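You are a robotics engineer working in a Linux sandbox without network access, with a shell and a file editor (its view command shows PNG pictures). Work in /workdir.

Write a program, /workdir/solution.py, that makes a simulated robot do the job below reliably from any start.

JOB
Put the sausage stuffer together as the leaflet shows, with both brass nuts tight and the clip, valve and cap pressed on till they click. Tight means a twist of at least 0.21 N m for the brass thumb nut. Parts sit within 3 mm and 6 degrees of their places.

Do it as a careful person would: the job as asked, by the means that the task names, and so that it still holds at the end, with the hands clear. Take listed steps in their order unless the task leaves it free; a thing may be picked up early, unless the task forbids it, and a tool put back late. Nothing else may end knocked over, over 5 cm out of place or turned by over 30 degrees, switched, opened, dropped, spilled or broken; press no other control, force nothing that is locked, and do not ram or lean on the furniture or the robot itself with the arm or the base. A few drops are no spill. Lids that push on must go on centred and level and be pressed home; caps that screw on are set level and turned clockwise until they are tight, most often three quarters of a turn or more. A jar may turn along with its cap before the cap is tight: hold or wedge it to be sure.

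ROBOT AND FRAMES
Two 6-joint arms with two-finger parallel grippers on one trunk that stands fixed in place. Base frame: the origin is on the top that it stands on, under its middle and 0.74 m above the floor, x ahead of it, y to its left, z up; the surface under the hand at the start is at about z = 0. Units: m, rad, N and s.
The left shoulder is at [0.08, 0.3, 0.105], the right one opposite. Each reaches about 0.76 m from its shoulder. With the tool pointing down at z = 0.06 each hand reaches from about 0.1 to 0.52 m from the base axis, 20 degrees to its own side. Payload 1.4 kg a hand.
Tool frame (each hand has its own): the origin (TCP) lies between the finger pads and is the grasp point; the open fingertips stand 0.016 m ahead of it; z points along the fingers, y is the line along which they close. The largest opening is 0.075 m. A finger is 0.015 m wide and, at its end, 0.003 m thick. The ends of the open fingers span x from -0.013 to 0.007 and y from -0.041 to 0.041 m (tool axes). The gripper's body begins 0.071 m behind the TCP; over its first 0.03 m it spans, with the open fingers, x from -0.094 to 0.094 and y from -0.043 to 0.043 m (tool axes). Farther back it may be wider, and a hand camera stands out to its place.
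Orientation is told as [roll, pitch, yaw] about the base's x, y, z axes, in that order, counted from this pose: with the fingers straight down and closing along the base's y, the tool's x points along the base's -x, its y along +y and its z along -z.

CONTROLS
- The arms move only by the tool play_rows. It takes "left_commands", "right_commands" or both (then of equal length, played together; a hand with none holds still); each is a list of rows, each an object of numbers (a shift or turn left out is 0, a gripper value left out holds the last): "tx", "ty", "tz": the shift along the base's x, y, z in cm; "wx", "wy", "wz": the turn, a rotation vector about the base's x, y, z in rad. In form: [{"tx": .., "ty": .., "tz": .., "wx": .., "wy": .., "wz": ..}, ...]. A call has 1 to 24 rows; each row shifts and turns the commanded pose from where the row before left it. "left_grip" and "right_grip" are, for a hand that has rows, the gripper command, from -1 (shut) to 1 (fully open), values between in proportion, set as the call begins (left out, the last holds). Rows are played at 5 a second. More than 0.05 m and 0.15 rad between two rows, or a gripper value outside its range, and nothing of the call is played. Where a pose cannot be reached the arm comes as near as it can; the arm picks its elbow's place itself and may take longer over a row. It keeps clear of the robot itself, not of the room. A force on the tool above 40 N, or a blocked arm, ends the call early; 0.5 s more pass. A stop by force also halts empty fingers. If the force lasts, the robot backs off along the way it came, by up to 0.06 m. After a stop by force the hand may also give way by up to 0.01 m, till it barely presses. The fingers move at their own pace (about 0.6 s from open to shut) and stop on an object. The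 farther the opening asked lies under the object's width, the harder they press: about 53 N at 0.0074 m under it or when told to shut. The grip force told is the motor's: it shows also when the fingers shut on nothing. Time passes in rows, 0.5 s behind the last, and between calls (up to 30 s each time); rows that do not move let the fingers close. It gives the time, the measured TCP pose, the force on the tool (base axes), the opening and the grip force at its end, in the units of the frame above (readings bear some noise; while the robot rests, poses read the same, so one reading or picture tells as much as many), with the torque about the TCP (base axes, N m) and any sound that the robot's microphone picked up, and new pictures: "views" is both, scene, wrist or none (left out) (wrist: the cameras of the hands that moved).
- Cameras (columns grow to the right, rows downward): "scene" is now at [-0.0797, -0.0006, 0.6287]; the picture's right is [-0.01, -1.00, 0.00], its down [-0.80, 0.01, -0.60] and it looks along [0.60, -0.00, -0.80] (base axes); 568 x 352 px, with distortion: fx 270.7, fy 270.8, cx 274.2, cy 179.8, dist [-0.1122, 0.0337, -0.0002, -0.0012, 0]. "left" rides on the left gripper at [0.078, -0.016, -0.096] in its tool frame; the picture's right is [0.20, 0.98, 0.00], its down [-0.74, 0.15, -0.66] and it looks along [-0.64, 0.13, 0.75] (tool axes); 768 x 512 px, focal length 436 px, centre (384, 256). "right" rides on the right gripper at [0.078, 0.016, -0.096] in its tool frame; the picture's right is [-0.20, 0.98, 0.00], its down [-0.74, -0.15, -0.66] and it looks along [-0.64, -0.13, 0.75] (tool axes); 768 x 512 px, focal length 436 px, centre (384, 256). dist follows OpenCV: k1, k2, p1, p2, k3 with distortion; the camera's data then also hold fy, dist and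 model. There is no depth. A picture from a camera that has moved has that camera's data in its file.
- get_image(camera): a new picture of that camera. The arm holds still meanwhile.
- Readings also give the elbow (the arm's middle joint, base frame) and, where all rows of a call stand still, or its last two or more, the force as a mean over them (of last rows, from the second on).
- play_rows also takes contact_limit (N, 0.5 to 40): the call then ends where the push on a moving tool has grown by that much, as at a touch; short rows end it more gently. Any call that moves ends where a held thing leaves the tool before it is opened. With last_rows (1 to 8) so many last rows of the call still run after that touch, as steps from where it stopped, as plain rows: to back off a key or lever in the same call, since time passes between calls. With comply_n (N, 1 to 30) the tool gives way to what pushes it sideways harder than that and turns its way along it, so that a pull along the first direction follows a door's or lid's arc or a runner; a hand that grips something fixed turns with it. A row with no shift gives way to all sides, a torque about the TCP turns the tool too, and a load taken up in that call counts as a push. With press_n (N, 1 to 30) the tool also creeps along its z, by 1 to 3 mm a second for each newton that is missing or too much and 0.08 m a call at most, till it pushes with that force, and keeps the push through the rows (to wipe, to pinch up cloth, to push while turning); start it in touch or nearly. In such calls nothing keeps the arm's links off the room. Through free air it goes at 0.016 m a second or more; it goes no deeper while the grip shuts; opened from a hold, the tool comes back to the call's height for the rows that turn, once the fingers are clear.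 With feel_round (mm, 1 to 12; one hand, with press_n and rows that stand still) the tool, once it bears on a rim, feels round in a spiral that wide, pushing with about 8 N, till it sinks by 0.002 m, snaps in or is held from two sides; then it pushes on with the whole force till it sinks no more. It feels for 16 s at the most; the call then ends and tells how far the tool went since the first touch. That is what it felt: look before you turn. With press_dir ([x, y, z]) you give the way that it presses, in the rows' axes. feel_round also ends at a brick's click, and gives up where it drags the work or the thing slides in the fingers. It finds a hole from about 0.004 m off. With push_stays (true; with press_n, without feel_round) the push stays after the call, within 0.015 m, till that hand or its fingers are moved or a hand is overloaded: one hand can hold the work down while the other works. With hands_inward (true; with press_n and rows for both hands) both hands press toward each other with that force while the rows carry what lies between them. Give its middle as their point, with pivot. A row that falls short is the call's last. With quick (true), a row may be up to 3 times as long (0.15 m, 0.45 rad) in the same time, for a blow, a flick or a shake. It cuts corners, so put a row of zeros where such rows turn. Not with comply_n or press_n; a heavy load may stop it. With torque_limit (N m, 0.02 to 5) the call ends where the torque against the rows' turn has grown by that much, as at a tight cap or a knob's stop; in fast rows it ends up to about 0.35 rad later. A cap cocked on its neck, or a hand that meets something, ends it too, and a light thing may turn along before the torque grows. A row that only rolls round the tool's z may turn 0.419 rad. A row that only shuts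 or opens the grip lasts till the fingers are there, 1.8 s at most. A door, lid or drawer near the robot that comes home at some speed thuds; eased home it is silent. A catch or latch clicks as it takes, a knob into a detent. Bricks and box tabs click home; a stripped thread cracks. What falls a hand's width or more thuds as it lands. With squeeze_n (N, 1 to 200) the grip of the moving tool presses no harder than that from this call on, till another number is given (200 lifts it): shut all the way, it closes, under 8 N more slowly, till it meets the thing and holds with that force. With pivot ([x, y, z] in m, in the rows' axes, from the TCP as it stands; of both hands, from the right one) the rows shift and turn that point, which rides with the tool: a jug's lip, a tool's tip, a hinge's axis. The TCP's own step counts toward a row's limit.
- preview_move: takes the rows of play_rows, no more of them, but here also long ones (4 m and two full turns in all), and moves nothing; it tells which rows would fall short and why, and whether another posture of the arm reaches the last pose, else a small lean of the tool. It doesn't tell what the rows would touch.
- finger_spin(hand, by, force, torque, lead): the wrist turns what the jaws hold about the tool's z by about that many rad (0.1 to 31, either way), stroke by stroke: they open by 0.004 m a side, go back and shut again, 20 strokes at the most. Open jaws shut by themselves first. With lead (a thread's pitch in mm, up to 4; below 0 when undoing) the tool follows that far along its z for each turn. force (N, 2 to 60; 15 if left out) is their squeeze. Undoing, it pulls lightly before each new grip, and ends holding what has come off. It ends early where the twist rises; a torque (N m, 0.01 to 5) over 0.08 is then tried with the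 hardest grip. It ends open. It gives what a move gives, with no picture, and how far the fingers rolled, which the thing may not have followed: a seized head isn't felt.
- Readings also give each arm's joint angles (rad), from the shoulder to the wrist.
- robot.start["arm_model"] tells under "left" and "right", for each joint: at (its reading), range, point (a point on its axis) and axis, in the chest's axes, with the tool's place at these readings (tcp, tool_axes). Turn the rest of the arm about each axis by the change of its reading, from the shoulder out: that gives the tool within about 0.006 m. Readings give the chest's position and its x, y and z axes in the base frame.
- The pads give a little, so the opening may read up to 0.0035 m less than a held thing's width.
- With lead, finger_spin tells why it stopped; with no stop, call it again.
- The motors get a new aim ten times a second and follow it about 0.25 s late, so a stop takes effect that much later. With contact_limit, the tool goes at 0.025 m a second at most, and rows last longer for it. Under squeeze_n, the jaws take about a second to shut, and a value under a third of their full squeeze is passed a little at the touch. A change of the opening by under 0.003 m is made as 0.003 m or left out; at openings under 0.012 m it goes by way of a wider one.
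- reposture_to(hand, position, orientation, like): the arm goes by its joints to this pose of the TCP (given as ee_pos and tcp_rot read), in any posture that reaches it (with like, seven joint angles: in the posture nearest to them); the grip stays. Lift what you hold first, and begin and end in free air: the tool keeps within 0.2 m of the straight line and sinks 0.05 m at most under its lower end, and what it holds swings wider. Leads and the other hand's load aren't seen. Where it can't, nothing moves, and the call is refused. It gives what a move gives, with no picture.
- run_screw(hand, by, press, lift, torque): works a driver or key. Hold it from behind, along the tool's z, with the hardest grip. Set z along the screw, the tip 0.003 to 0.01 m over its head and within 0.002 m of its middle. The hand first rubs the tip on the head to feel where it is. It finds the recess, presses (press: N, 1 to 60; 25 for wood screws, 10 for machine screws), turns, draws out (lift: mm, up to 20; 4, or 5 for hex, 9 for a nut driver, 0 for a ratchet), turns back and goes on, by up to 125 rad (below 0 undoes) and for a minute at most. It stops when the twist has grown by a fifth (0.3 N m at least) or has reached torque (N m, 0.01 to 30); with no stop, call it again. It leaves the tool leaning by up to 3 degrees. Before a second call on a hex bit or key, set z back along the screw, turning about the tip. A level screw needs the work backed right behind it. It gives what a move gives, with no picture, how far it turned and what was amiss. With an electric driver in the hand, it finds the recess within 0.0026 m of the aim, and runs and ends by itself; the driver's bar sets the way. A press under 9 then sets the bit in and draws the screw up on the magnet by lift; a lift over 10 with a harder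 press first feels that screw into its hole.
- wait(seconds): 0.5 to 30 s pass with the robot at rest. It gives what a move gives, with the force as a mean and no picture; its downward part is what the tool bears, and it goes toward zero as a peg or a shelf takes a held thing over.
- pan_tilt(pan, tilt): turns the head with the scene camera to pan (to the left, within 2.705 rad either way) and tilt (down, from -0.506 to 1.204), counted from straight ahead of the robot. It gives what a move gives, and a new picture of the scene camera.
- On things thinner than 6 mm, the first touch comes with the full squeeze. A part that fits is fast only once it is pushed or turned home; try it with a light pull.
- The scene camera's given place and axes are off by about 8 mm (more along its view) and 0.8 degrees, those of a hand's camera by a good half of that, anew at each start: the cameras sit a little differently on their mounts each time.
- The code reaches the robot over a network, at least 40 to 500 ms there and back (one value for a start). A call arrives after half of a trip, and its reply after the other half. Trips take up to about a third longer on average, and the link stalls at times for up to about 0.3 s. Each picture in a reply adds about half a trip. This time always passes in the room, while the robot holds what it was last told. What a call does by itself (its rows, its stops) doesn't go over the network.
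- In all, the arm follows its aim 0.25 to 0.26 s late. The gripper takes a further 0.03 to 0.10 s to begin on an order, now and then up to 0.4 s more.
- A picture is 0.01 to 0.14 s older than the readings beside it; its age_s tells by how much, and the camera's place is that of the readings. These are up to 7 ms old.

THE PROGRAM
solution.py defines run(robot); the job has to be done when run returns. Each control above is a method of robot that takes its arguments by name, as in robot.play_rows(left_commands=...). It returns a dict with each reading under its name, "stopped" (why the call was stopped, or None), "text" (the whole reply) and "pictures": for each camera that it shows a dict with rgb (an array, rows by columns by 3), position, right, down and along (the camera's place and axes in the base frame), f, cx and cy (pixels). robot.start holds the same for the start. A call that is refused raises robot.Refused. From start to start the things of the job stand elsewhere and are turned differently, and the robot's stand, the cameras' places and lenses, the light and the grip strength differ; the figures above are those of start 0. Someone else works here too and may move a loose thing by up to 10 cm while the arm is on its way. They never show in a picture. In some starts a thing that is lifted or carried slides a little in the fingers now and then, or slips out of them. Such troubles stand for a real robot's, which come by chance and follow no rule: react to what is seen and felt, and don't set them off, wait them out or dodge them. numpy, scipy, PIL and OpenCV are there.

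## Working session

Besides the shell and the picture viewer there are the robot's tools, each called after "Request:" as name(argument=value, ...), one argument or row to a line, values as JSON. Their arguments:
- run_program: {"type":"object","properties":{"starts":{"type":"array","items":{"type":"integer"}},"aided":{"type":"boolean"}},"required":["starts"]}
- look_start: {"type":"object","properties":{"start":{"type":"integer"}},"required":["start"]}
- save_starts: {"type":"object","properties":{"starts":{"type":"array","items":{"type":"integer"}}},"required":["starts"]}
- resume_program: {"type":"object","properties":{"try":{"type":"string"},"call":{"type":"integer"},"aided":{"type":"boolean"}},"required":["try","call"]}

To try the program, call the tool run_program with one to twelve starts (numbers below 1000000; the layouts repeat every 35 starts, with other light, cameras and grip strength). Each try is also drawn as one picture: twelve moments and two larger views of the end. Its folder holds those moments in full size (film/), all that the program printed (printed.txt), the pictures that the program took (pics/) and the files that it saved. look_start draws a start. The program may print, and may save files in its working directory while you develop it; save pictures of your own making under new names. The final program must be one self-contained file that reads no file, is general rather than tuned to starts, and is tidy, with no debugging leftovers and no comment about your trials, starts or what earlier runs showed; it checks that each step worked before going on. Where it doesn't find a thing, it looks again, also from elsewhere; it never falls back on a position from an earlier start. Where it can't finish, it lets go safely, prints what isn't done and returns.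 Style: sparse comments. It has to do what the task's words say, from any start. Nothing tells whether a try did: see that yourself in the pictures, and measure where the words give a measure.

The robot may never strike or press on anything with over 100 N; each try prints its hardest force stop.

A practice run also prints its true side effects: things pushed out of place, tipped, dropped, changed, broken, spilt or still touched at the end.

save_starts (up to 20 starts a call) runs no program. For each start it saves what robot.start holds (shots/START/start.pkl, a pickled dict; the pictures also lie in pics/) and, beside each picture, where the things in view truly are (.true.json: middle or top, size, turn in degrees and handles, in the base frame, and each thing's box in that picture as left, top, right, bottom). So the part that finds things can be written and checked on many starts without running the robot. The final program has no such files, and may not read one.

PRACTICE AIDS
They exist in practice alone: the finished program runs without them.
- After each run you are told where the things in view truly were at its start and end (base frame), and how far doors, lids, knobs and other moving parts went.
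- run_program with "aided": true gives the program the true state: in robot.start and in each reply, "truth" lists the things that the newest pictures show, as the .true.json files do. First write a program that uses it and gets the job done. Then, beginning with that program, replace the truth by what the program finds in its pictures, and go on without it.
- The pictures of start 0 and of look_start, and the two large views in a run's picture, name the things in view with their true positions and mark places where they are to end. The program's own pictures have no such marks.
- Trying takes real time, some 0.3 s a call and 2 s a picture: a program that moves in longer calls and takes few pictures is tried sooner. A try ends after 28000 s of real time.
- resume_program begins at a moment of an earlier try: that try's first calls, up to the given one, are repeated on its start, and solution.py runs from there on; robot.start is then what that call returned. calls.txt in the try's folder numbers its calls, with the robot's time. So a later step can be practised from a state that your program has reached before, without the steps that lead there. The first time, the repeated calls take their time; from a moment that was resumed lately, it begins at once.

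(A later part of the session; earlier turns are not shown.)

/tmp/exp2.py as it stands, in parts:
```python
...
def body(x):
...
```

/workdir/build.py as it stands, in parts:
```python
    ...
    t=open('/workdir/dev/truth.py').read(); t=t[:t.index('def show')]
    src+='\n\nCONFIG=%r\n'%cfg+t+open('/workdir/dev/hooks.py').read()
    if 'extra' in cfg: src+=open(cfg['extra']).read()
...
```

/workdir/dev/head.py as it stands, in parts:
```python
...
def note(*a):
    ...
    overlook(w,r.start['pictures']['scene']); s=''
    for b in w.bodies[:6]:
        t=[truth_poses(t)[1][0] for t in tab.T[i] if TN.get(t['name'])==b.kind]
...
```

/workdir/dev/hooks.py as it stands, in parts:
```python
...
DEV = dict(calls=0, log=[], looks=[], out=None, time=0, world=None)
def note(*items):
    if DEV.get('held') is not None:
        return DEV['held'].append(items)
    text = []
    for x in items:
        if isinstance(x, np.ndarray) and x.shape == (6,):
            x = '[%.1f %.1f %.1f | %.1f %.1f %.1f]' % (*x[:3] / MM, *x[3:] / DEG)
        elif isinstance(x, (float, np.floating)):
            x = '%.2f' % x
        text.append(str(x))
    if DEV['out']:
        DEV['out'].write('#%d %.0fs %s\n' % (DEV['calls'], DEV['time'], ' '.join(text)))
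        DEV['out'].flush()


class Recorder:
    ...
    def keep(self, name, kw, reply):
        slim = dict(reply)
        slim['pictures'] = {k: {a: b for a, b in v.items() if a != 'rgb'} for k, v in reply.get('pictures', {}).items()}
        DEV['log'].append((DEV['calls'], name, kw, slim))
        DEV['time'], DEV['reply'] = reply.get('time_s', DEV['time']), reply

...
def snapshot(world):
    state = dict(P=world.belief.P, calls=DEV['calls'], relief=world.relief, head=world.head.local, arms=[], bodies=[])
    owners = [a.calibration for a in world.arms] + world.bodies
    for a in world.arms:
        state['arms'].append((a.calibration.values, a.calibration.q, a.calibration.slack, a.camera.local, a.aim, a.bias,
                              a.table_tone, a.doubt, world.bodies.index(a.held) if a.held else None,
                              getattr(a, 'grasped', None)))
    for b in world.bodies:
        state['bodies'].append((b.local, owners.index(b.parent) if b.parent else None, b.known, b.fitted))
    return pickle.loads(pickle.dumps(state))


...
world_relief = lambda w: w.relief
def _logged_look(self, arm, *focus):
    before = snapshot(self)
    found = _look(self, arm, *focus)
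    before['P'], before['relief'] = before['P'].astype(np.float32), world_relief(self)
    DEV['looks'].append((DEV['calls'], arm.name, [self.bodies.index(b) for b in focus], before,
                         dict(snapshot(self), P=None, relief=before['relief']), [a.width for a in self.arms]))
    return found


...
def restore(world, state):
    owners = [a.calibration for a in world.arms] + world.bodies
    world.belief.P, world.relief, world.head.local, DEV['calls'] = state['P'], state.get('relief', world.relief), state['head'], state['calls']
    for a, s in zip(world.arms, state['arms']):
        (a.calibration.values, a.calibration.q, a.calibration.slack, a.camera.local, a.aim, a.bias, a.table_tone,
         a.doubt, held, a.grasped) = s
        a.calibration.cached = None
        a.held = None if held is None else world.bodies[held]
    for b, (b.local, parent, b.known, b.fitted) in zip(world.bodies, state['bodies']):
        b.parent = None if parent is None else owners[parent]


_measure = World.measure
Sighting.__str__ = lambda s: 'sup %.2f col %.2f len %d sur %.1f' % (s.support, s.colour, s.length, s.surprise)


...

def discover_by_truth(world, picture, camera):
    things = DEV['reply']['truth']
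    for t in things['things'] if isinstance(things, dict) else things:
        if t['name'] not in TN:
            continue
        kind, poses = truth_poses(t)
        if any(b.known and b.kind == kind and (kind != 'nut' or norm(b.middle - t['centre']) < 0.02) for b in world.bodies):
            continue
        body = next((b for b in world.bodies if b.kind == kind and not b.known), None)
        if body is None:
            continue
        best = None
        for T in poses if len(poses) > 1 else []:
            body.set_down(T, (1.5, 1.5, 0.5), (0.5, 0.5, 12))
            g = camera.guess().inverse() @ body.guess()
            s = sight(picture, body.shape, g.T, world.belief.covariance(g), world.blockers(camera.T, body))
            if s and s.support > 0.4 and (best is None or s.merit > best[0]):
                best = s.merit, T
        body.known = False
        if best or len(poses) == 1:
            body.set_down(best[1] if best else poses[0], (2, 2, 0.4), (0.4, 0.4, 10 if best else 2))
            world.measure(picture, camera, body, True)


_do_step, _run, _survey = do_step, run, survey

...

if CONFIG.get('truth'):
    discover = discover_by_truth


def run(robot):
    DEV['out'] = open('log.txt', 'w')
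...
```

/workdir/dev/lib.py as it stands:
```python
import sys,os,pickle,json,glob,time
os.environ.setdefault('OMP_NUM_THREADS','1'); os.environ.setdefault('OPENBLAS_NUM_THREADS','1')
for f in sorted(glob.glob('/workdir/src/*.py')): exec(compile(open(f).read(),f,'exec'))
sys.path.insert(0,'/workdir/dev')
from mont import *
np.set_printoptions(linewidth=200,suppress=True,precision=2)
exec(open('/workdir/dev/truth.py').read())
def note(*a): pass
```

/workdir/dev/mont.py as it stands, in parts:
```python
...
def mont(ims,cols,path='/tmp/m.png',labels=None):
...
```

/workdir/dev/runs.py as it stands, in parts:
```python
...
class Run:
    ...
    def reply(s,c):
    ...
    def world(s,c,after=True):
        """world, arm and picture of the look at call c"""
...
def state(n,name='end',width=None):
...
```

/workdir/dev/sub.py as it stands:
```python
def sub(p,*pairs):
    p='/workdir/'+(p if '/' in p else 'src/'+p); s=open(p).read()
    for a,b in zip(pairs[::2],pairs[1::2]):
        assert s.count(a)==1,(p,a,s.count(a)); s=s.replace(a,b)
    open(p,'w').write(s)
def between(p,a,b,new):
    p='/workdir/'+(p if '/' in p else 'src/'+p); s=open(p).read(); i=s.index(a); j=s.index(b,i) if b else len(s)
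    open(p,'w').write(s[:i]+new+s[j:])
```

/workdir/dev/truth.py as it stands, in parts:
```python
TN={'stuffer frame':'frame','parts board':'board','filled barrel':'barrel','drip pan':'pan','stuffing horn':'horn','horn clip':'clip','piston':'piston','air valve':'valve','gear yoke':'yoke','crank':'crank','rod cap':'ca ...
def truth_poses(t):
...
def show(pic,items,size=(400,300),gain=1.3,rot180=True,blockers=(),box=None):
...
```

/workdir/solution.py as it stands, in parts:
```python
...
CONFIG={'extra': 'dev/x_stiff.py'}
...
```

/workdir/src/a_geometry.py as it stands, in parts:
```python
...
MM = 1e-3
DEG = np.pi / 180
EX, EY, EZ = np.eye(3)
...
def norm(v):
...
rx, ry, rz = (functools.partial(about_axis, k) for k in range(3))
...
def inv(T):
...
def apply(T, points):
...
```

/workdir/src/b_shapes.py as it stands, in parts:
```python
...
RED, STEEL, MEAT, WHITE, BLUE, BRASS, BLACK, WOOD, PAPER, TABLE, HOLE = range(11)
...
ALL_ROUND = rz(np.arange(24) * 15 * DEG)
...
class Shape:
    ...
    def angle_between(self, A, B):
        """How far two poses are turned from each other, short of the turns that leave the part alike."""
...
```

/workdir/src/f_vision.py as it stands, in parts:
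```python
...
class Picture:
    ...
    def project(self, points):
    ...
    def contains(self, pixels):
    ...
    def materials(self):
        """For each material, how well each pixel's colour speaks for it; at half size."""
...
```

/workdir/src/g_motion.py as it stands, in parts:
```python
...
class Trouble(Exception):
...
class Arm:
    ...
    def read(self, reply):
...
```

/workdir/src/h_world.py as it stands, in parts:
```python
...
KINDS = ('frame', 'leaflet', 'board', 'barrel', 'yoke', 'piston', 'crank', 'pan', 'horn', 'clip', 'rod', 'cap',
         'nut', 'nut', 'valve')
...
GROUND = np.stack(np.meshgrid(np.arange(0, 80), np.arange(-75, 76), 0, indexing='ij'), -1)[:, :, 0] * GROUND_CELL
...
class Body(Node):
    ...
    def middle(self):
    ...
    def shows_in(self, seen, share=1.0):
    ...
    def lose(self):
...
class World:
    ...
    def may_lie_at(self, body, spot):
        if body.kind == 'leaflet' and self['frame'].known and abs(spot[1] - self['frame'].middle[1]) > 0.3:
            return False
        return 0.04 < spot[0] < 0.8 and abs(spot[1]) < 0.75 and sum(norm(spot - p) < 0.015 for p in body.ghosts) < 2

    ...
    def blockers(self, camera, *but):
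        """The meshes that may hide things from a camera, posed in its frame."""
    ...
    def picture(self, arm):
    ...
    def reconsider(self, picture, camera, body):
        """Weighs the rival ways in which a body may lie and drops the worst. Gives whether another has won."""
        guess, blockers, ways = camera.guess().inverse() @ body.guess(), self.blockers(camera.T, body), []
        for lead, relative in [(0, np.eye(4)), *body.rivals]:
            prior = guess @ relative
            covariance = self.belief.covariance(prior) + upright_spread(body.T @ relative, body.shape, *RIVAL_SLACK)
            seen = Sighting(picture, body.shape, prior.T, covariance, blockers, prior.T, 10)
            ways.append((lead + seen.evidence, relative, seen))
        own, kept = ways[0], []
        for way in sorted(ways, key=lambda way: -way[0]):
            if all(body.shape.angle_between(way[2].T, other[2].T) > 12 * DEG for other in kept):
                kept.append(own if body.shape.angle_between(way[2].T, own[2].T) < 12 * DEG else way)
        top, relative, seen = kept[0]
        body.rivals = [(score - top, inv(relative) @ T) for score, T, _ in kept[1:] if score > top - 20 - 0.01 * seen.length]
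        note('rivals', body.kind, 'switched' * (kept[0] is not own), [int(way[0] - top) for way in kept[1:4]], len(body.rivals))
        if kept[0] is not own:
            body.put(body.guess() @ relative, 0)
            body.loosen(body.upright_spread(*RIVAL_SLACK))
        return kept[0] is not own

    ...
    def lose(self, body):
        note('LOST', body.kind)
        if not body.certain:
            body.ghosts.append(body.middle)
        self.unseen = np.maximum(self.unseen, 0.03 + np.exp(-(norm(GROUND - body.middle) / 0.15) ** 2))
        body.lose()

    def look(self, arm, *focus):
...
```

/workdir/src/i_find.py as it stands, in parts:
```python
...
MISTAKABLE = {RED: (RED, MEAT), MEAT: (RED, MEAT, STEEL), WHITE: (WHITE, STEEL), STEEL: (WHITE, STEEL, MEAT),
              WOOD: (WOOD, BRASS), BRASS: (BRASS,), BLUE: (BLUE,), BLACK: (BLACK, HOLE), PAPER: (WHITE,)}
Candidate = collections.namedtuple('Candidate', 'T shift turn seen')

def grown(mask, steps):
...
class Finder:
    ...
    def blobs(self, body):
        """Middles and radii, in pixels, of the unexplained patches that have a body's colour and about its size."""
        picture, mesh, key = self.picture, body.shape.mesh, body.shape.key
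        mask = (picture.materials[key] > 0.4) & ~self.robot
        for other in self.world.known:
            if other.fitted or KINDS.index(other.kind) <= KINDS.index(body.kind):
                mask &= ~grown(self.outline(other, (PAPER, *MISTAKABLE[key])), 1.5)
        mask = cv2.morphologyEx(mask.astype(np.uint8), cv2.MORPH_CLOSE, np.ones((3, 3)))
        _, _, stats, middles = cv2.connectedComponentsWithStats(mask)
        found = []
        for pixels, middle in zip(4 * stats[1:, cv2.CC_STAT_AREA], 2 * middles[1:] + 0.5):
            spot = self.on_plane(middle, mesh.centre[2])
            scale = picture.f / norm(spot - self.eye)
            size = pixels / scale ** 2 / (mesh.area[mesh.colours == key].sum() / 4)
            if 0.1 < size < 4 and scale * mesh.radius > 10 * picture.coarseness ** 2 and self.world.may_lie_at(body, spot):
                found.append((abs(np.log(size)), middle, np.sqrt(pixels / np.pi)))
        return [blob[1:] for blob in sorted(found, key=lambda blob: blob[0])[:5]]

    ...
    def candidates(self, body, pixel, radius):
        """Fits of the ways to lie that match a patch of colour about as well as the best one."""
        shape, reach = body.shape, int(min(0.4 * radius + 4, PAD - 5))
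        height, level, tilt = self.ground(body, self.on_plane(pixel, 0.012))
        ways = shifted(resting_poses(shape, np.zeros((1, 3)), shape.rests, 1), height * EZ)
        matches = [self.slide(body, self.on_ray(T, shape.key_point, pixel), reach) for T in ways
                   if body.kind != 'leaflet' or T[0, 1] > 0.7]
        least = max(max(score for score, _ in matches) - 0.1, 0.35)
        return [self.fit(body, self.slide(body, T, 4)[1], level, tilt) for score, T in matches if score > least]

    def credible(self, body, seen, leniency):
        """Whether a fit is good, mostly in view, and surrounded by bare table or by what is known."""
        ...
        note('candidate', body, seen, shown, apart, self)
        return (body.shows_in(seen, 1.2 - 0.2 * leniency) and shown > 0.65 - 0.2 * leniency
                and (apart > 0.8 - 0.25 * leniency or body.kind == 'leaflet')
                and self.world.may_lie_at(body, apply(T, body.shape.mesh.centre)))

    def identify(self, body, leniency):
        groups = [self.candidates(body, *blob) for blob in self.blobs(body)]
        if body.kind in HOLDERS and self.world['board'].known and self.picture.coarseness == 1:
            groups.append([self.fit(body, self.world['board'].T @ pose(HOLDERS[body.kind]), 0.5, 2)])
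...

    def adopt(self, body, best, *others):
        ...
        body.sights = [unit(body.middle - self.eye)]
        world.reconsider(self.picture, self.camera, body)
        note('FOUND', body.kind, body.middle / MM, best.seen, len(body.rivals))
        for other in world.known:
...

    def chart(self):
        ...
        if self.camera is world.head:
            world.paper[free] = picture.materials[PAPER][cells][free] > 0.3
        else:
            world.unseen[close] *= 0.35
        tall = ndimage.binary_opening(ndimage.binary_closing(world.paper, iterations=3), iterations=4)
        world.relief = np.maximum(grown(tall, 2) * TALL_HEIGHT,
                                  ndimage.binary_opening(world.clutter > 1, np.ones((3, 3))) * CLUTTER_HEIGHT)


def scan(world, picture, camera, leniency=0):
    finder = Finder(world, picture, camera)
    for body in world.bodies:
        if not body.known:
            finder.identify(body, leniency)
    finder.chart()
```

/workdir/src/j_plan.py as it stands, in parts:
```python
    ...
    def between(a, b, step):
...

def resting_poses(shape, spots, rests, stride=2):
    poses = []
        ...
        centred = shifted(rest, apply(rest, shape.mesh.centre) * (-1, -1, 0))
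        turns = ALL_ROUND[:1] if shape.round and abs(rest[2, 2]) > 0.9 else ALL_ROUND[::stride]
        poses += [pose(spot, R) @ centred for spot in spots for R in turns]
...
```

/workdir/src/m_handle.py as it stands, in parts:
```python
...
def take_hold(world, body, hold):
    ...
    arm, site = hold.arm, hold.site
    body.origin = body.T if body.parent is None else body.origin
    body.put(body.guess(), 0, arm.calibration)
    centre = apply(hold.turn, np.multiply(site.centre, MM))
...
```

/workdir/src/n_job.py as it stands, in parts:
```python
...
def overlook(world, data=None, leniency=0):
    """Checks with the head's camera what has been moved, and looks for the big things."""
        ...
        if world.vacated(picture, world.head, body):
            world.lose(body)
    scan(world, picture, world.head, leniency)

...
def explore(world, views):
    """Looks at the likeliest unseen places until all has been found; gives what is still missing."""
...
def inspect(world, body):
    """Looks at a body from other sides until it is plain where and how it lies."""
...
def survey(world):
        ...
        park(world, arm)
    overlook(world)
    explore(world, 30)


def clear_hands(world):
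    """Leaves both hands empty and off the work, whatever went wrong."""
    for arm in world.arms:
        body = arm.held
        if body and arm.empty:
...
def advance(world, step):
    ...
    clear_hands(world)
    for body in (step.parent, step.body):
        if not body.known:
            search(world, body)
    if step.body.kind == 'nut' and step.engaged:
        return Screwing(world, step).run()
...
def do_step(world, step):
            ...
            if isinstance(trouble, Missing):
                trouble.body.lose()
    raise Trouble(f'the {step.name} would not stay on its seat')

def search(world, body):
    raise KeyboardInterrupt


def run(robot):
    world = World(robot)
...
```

View /tmp/m.png

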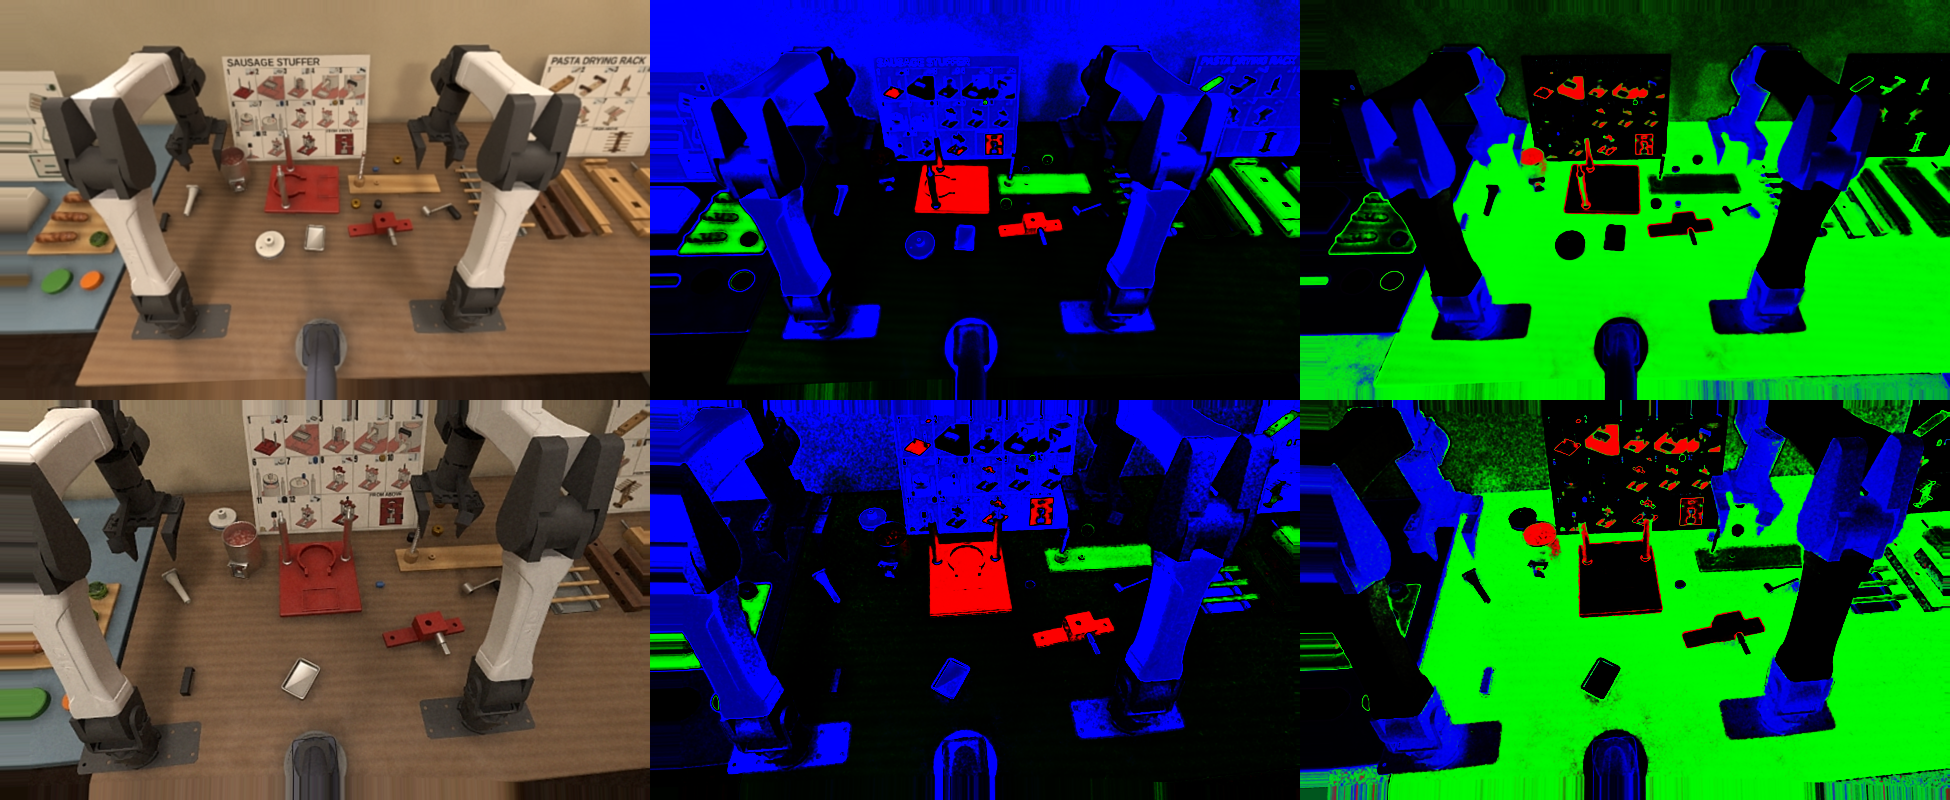

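```bash
cd /workdir && cat > /tmp/e5.py <<'EOF'
exec(open('/workdir/dev/sub.py').read())
sub('i_find.py',"Candidate = ","""# The least edge support, colour match and clear surroundings on which a body counts as found
CREDIBLE = dict(frame=(0.4, 0.5, 0.5), leaflet=(0.45, 0.5, 0), board=(0.36, 0.55, 0.7), barrel=(0.42, 0.2, 0.7),
                yoke=(0.55, 0.2, 0.7), piston=(0.52, 0.5, 0.7), crank=(0.48, 0.3, 0.75), pan=(0.45, 0.45, 0.8),
                horn=(0.55, 0.45, 0.75), clip=(0.55, 0.25, 0.82), rod=(0.45, 0.2, 0.75), cap=(0.55, 0.35, 0.85),
                nut=(0.5, 0.6, 0.75), valve=(0.5, 0.5, 0.75))
Candidate = """,
"""        return (body.shows_in(seen, 1.2 - 0.2 * leniency) and shown > 0.65 - 0.2 * leniency
                and (apart > 0.8 - 0.25 * leniency or body.kind == 'leaflet')
                and self.world.may_lie_at(body, apply(T, body.shape.mesh.centre)))
""","""        least = np.r_[CREDIBLE[body.kind], 0.45 if body.kind == 'leaflet' else 0.65] * (1 - 0.25 * leniency)
        return ((np.array([seen.support, seen.colour, apart, shown]) > least).all() and seen.surprise < 20
                and self.world.may_lie_at(body, apply(T, body.shape.mesh.centre)))
""",
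"""        mask = (picture.materials[key] > 0.4) & ~self.robot
""","""        if body.kind == 'leaflet':
            spots = self.world['frame'].middle * EY + [(0.6, y, mesh.centre[2]) for y in (-0.12, 0.12)]
            return [(pixel, 130) for pixel in picture.project(apply(self.view, spots)) if picture.contains(pixel)]
        mask = (picture.materials[key] > 0.4) & ~self.robot
""","scale * mesh.radius > 10 * picture.coarseness ** 2 and","scale * mesh.radius > 10 and",
" and self.picture.coarseness == 1:",":",
"""    for body in world.bodies:
        if not body.known:
            finder""","""    for body in world.bodies[:KINDS.index('piston') if camera is world.head else None]:
        if not body.known:
            finder""",", PAPER: (WHITE,)}","}")
sub('h_world.py',"""        if body.kind == 'leaflet' and self['frame'].known and abs(spot[1] - self['frame'].middle[1]) > 0.3:
            return False
""","")
EOF
python3 /tmp/e5.py; sed -i 's/w.bodies\[:6\]/w.bodies[:5]/' dev/head.py; (python3 dev/head.py $(seq 0 16) > /tmp/a.txt 2>&1 & python3 dev/head.py $(seq 17 27) $(seq 29 34) > /tmp/b.txt 2>&1; wait); cat /tmp/a.txt /tmp/b.txt
```

```text
0 3s  frame:17/1/r0 leaflet:0.63,0.08 board:19/1/r0 barrel:- yoke:18/1/r0 []
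1 2s  frame:4/1/r0 leaflet:0.62,0.05 board:9/1/r0 barrel:- yoke:8/1/r0 []
2 2s  frame:5/0/r0 leaflet:0.60,0.16 board:0.43,-0.13 barrel:- yoke:3/0/r0 []
3 2s  frame:6/0/r0 leaflet:0.62,-0.04 board:3/1/r0 barrel:- yoke:6/1/r0 []
4 1s  frame:9/0/r0 leaflet:0.61,-0.01 board:- barrel:- yoke:10/0/r0 []
5 2s  frame:2/1/r0 leaflet:0.63,-0.01 board:3/0/r0 barrel:- yoke:3/0/r0 []
6 2s  frame:7/1/r0 leaflet:0.61,0.12 board:0.42,-0.12 barrel:- yoke:10/1/r0 []
7 3s  frame:13/0/r0 leaflet:0.58,0.06 board:13/0/r0 barrel:- yoke:- []
8 2s  frame:10/1/r0 leaflet:0.59,0.13 board:0.44,-0.11 barrel:- yoke:10/0/r0 []
9 1s  frame:3/1/r0 leaflet:0.62,-0.10 board:3/1/r0 barrel:- yoke:2/0/r0 []
10 1s  frame:6/1/r0 leaflet:0.62,-0.05 board:4/1/r0 barrel:- yoke:4/1/r0 []
11 3s  frame:15/1/r0 leaflet:0.60,0.10 board:15/1/r0 barrel:- yoke:16/0/r0 []
12 3s  frame:2/0/r0 leaflet:0.61,0.08 board:- barrel:- yoke:5/0/r0 []
13 2s  frame:5/0/r0 leaflet:0.60,0.13 board:0.44,-0.15 barrel:- yoke:5/0/r0 []
14 3s  frame:6/0/r0 leaflet:0.63,-0.02 board:11/0/r0 barrel:1/50/r6 yoke:4/0/r0 []
15 2s  frame:13/1/r0 leaflet:0.60,0.04 board:14/1/r0 barrel:- yoke:12/0/r0 []
16 6s  frame:12/0/r0 leaflet:- board:0.45,-0.02 barrel:- yoke:12/0/r0 []
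17 3s  frame:6/1/r0 leaflet:0.62,0.07 board:10/0/r0 barrel:6/2/r0 yoke:7/0/r0 []
18 2s  frame:15/1/r0 leaflet:0.61,-0.05 board:19/0/r0 barrel:- yoke:18/0/r0 []
19 4s  frame:8/0/r0 leaflet:0.60,0.10 board:7/1/r0 barrel:- yoke:7/0/r0 []
20 3s  frame:2/1/r0 leaflet:0.61,0.07 board:3/180/r0 barrel:- yoke:5/0/r0 []
21 6s  frame:11/1/r0 leaflet:- board:- barrel:- yoke:10/0/r0 []
22 2s  frame:6/1/r0 leaflet:0.63,0.25 board:0.44,-0.02 barrel:- yoke:- []
23 2s  frame:3/1/r0 leaflet:0.62,0.08 board:6/1/r0 barrel:- yoke:4/1/r0 []
24 4s  frame:6/0/r0 leaflet:- board:0.44,-0.13 barrel:- yoke:7/0/r0 []
25 5s  frame:8/0/r0 leaflet:- board:10/0/r0 barrel:- yoke:9/0/r0 []
26 2s  frame:12/1/r0 leaflet:0.63,0.28 board:0.40,-0.04 barrel:- yoke:8/1/r0 []
27 4s  frame:9/0/r0 leaflet:- board:10/0/r0 barrel:- yoke:11/0/r0 []
29 2s  frame:8/0/r0 leaflet:0.61,0.20 board:- barrel:- yoke:7/0/r0 []
30 2s  frame:7/0/r0 leaflet:0.63,0.16 board:0.43,-0.15 barrel:- yoke:7/1/r0 []
31 2s  frame:21/1/r0 leaflet:0.65,-0.02 board:- barrel:- yoke:21/1/r0 []
32 2s  frame:5/1/r0 leaflet:0.61,-0.07 board:1/1/r0 barrel:7/0/r0 yoke:3/0/r0 []
33 2s  frame:7/0/r0 leaflet:0.61,0.10 board:10/0/r0 barrel:- yoke:9/1/r0 []
34 2s  frame:24/1/r0 leaflet:0.58,0.14 board:0.42,-0.14 barrel:- yoke:20/1/r0 []
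```

View /tmp/m0.png

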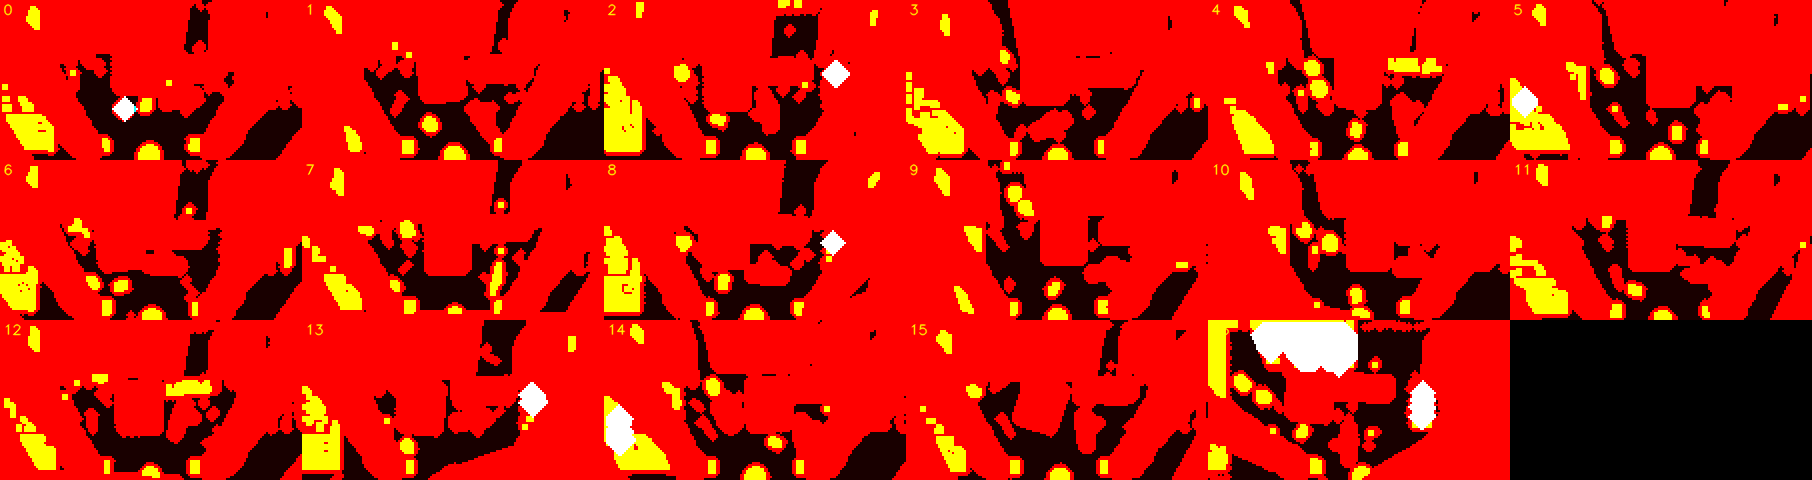

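```bash
cd /workdir && cat > /tmp/e6.py <<'EOF'
exec(open('/workdir/dev/sub.py').read())
sub('j_plan.py','def resting_poses(shape, spots, rests, stride=2):','def resting_poses(shape, spots, rests, step=30):',
"turns = ALL_ROUND[:1] if shape.round and abs(rest[2, 2]) > 0.9 else ALL_ROUND[::stride]",
"turns = rz(np.arange(0, 1 if shape.round and abs(rest[2, 2]) > 0.9 else 360, step) * DEG)")
sub('i_find.py',"shape.rests, 1), height * EZ)","shape.rests, 15 if shape.sites else 5), height * EZ)","T[0, 1] > 0.7]","T[0, 1] > 0.85]",
"        world.reconsider(self.picture, self.camera, body)\n","        world.reconsider(self.picture, self.camera, body)\n",
"tall = ndimage.binary_opening(ndimage.binary_closing(world.paper, iterations=3), iterations=4)","tall = (ndimage.uniform_filter(world.paper * 1.0, (15, 7)) > 0.6) & (GROUND[..., 0] > 0.53)",
"grown(tall, 2)","grown(tall, 4)","[free] > 0.3\n        else","[free] > 0.4\n        else")
sub('h_world.py',"        body.rivals = [(score - top, inv(relative) @ T) for score, T, _ in kept[1:] if score > top - 20 - 0.01 * seen.length]\n",
"""        if camera is self.head:
            body.rivals = [(0, inv(relative) @ T) for _, T, _ in kept[1:]]
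        else:
            body.rivals = [(score - top, inv(relative) @ T) for score, T, _ in kept[1:]
                           if score > top - 20 - 0.01 * seen.length]
""")
sub('n_job.py',"def search(world, body):\n    raise KeyboardInterrupt\n\n\n","",
"""    for body in (step.parent, step.body):
        if not body.known:
            search(world, body)
""","""    overlook(world)
    if len(world.known) < len(world.bodies):
        explore(world, 20 if not (step.parent.known and step.body.known) else 4)
    for body in (step.parent, step.body):
        if not body.known:
            raise Trouble(f'the {body.kind} is nowhere to be seen')
        inspect(world, body)
""","trouble.body.lose()","world.lose(trouble.body)","            body.lose()\n            arm.held = None","            world.lose(body)\n            arm.held = None")
sub('h_world.py',"        note('LOST', body.kind)\n","        note('LOST', body.kind)\n        if not body.known:\n            return\n")
sub('m_handle.py',"    body.origin = body.T if body.parent is None else body.origin\n","    body.origin, body.rivals = body.T if body.parent is None else body.origin, []\n")
sub('dev/hooks.py',"head=world.head.local, arms=[], bodies=[])","head=world.head.local, arms=[], bodies=[],\n                 grids=(world.unseen.astype(np.float16), world.clutter.astype(np.float16), world.paper), more=[(b.rivals, b.sights[:1] + b.sights[1:][-30:], b.ghosts, b.origin) for b in world.bodies])",
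"        b.parent = None if parent is None else owners[parent]\n","""        b.parent = None if parent is None else owners[parent]
    if state.get('grids'):
        world.unseen, world.clutter, world.paper = state['grids'][0].astype(float), state['grids'][1].astype(float), state['grids'][2]
    for b, more in zip(world.bodies, state.get('more', [([], [EX, EY], [], None)] * 20)):
        b.rivals, b.sights, b.ghosts, b.origin = [list(m) for m in more[:3]] + [more[3]]
""","before['P'], before['relief'] = before['P'].astype(np.float32), world_relief(self)","before['P'], before['relief'], before['grids'] = before['P'].astype(np.float32), world_relief(self), None",
"dict(snapshot(self), P=None, relief","dict(snapshot(self), P=None, grids=None, relief",
"        DEV['time'], DEV['reply'] =","""        things = reply.get('truth') or []
        for t in things['things'] if isinstance(things, dict) else things:
            DEV.setdefault('truth', {})[t['name'], t['centre'][0] > 0 and 'nut' in t['name'] and tuple(np.round(t['centre'], 2))] = t
        DEV['time'], DEV['reply'] =""",
"""    text = []
    for x in items:""","""    text = []
    if items[0] == 'candidate':
        items = ('      cand', items[1].kind, items[2], 'shown', items[3], 'apart', items[4], apply(items[5].camera.T @ items[2].T, items[1].shape.mesh.centre) / MM)
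    for x in items:""",
"""        for b in world.bodies:
            note('found', b.kind, b.known, b.middle / MM)
""","""        DEV['survey'] = 'survey %.0fs %d views' % (DEV['time'], len(DEV['looks']))
        if CONFIG.get('inspect'):
            for b in world.known:
                try:
                    inspect(world, b)
                except Trouble as trouble:
                    note('TROUBLE', trouble)
        report = []
        for b in world.bodies:
            ts = [t for t in DEV.get('truth', {}).values() if TN.get(t['name']) == b.kind]
            if not b.known:
                report.append(b.kind + ':NONE')
            elif ts:
                t = min(ts, key=lambda t: norm(b.middle - t['centre']))
                Ts = truth_poses(t)[1]
                d, a = norm(b.middle - apply(Ts[0], b.shape.mesh.centre)) / MM, min(b.shape.angle_between(b.T, T) for T in Ts) / DEG
                note('found', b.kind, b.middle / MM, d, a, len(b.rivals), b.certain)
                if d > (4 if b.kind != 'leaflet' else 40) or a > (6 if len(Ts) == 1 else 20) or (CONFIG.get('inspect') and not b.certain):
                    report.append('%s:%.0fmm/%.0fdeg/r%d' % (b.kind, d, a, len(b.rivals)))
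        print(DEV['survey'], *report)
""","if CONFIG.get('truth'):\n    discover = discover_by_truth\n\n\n","")
between('dev/hooks.py','def discover_by_truth','_do_step, _run, _survey','')
EOF
python3 /tmp/e6.py; python3 dev/head.py 16 20 21 24 25 27; ./build.py inspect=1 "stop=drip pan"
```

```text
16 10s  frame:11/0/r0 leaflet:- board:0.45,-0.02 barrel:- yoke:11/0/r0 []
20 6s  frame:1/1/r0 leaflet:0.61,0.07 board:5/0/r1 barrel:- yoke:4/0/r0 []
21 10s  frame:11/1/r0 leaflet:- board:- barrel:- yoke:11/0/r0 []
24 4s  frame:7/0/r0 leaflet:0.59,0.19 board:0.44,-0.13 barrel:- yoke:6/0/r1 []
25 7s  frame:7/0/r0 leaflet:- board:7/0/r1 barrel:- yoke:7/1/r0 []
27 6s  frame:9/0/r0 leaflet:- board:10/1/r1 barrel:- yoke:10/0/r0 []
```

```bash
cd /workdir && python3 dev/head.py v 16 21 25 27 2>&1 | grep "leaflet"; cat > /tmp/v.py <<'EOF'
exec(open('/workdir/dev/lib.py').read())
class Rb: pass
ims=[]
def note(*a):
    if a[0]=='candidate' and a[1].kind=='leaflet': ims.append(show(a[5].picture,[(a[1].shape.mesh,a[2].T)],(480,360),rot180=False,blockers=a[5].world.blockers(a[5].camera.T)))
for i in (16,21,25,27):
    r=Rb(); r.start=pickle.load(open(f'shots/{i}/start.pkl','rb')); w=World(r); overlook(w,r.start['pictures']['scene'])
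mont(ims,4)
EOF
python3 /tmp/v.py
```

```text
    cand leaflet sup 0.44 col 0.78 sur 23 shown 0.97 apart 0.53 [0.62 0.25 0.13]
    cand leaflet sup 0.71 col 0.79 sur 20 shown 0.98 apart 0.55 [0.62 0.24 0.14]
16 10s  frame:11/0/r0 leaflet:- board:0.45,-0.02 barrel:- yoke:11/0/r0 []
    cand leaflet sup 0.61 col 0.75 sur 21 shown 0.97 apart 0.53 [ 0.6  -0.07  0.13]
    cand leaflet sup 0.61 col 0.76 sur 20 shown 0.97 apart 0.53 [ 0.6  -0.07  0.13]
21 10s  frame:11/1/r0 leaflet:- board:- barrel:- yoke:11/0/r0 []
    cand leaflet sup 0.62 col 0.78 sur 25 shown 0.97 apart 0.59 [0.61 0.02 0.13]
    cand leaflet sup 0.60 col 0.78 sur 24 shown 0.97 apart 0.59 [0.61 0.02 0.13]
25 7s  frame:7/0/r0 leaflet:- board:7/0/r1 barrel:- yoke:7/1/r0 []
    cand leaflet sup 0.62 col 0.73 sur 25 shown 1.00 apart 0.49 [0.62 0.   0.13]
    cand leaflet sup 0.34 col 0.66 sur 9 shown 0.94 apart 0.39 [0.61 0.09 0.14]
27 6s  frame:9/0/r0 leaflet:- board:10/1/r1 barrel:- yoke:10/0/r0 []
```

View /tmp/m.png

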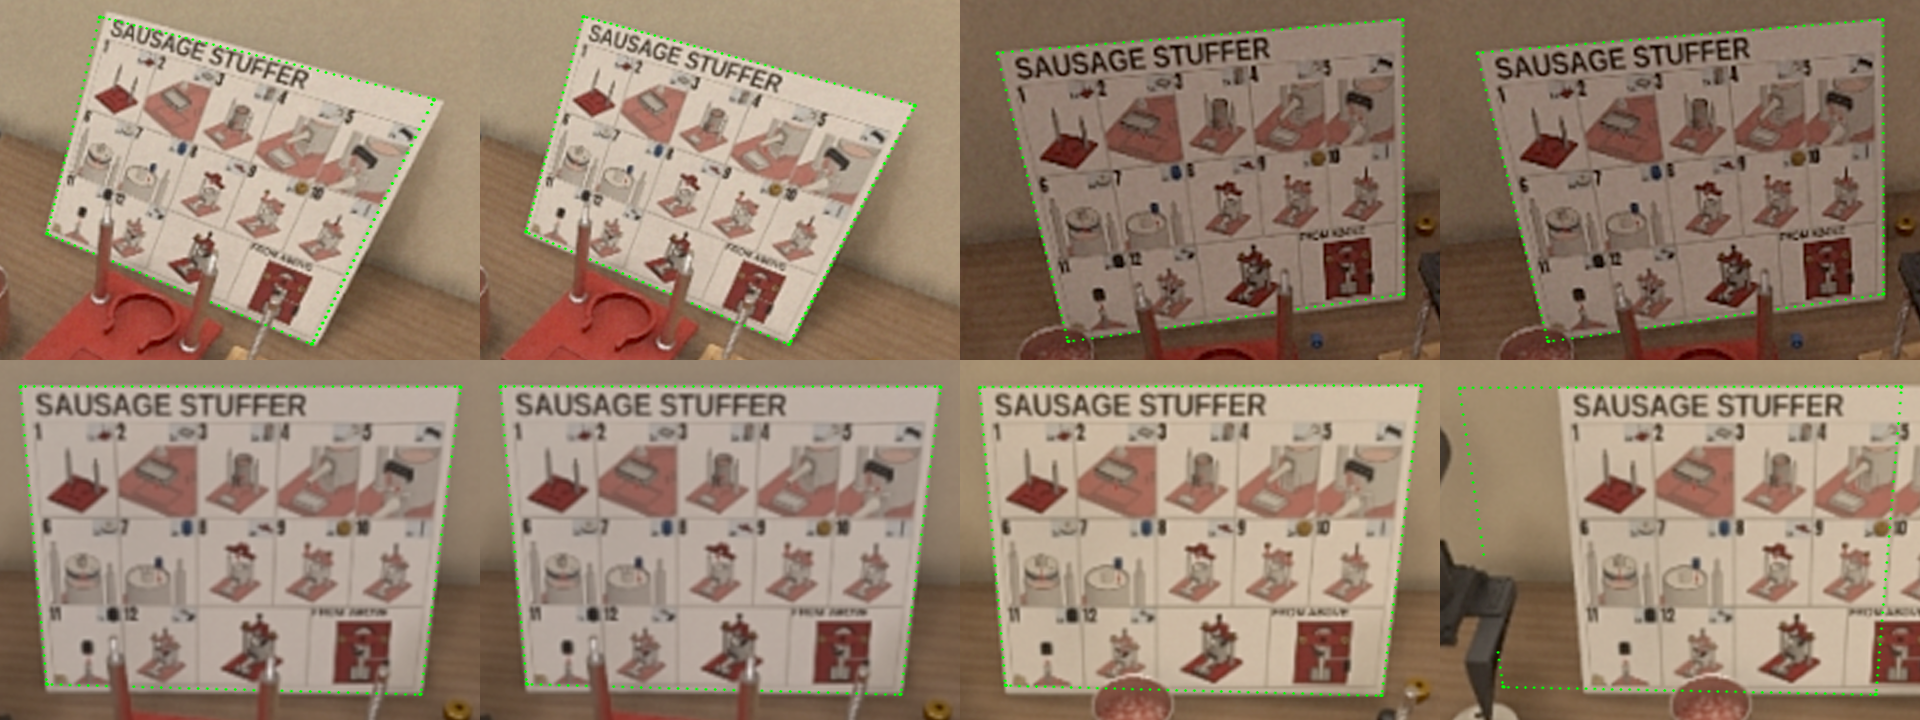

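```bash
cd /workdir; ls; wc -l src/*.py
```

```text
build.py
dev
pics
runs
shots
solution.py
src
start0
tab.py
   241 src/a_geometry.py
   139 src/b_shapes.py
   102 src/d_arm.py
   159 src/e_filter.py
   301 src/f_vision.py
   162 src/g_motion.py
   264 src/h_world.py
   172 src/i_find.py
   333 src/j_plan.py
    70 src/k_steps.py
   436 src/m_handle.py
   129 src/n_job.py
  2508 total
```

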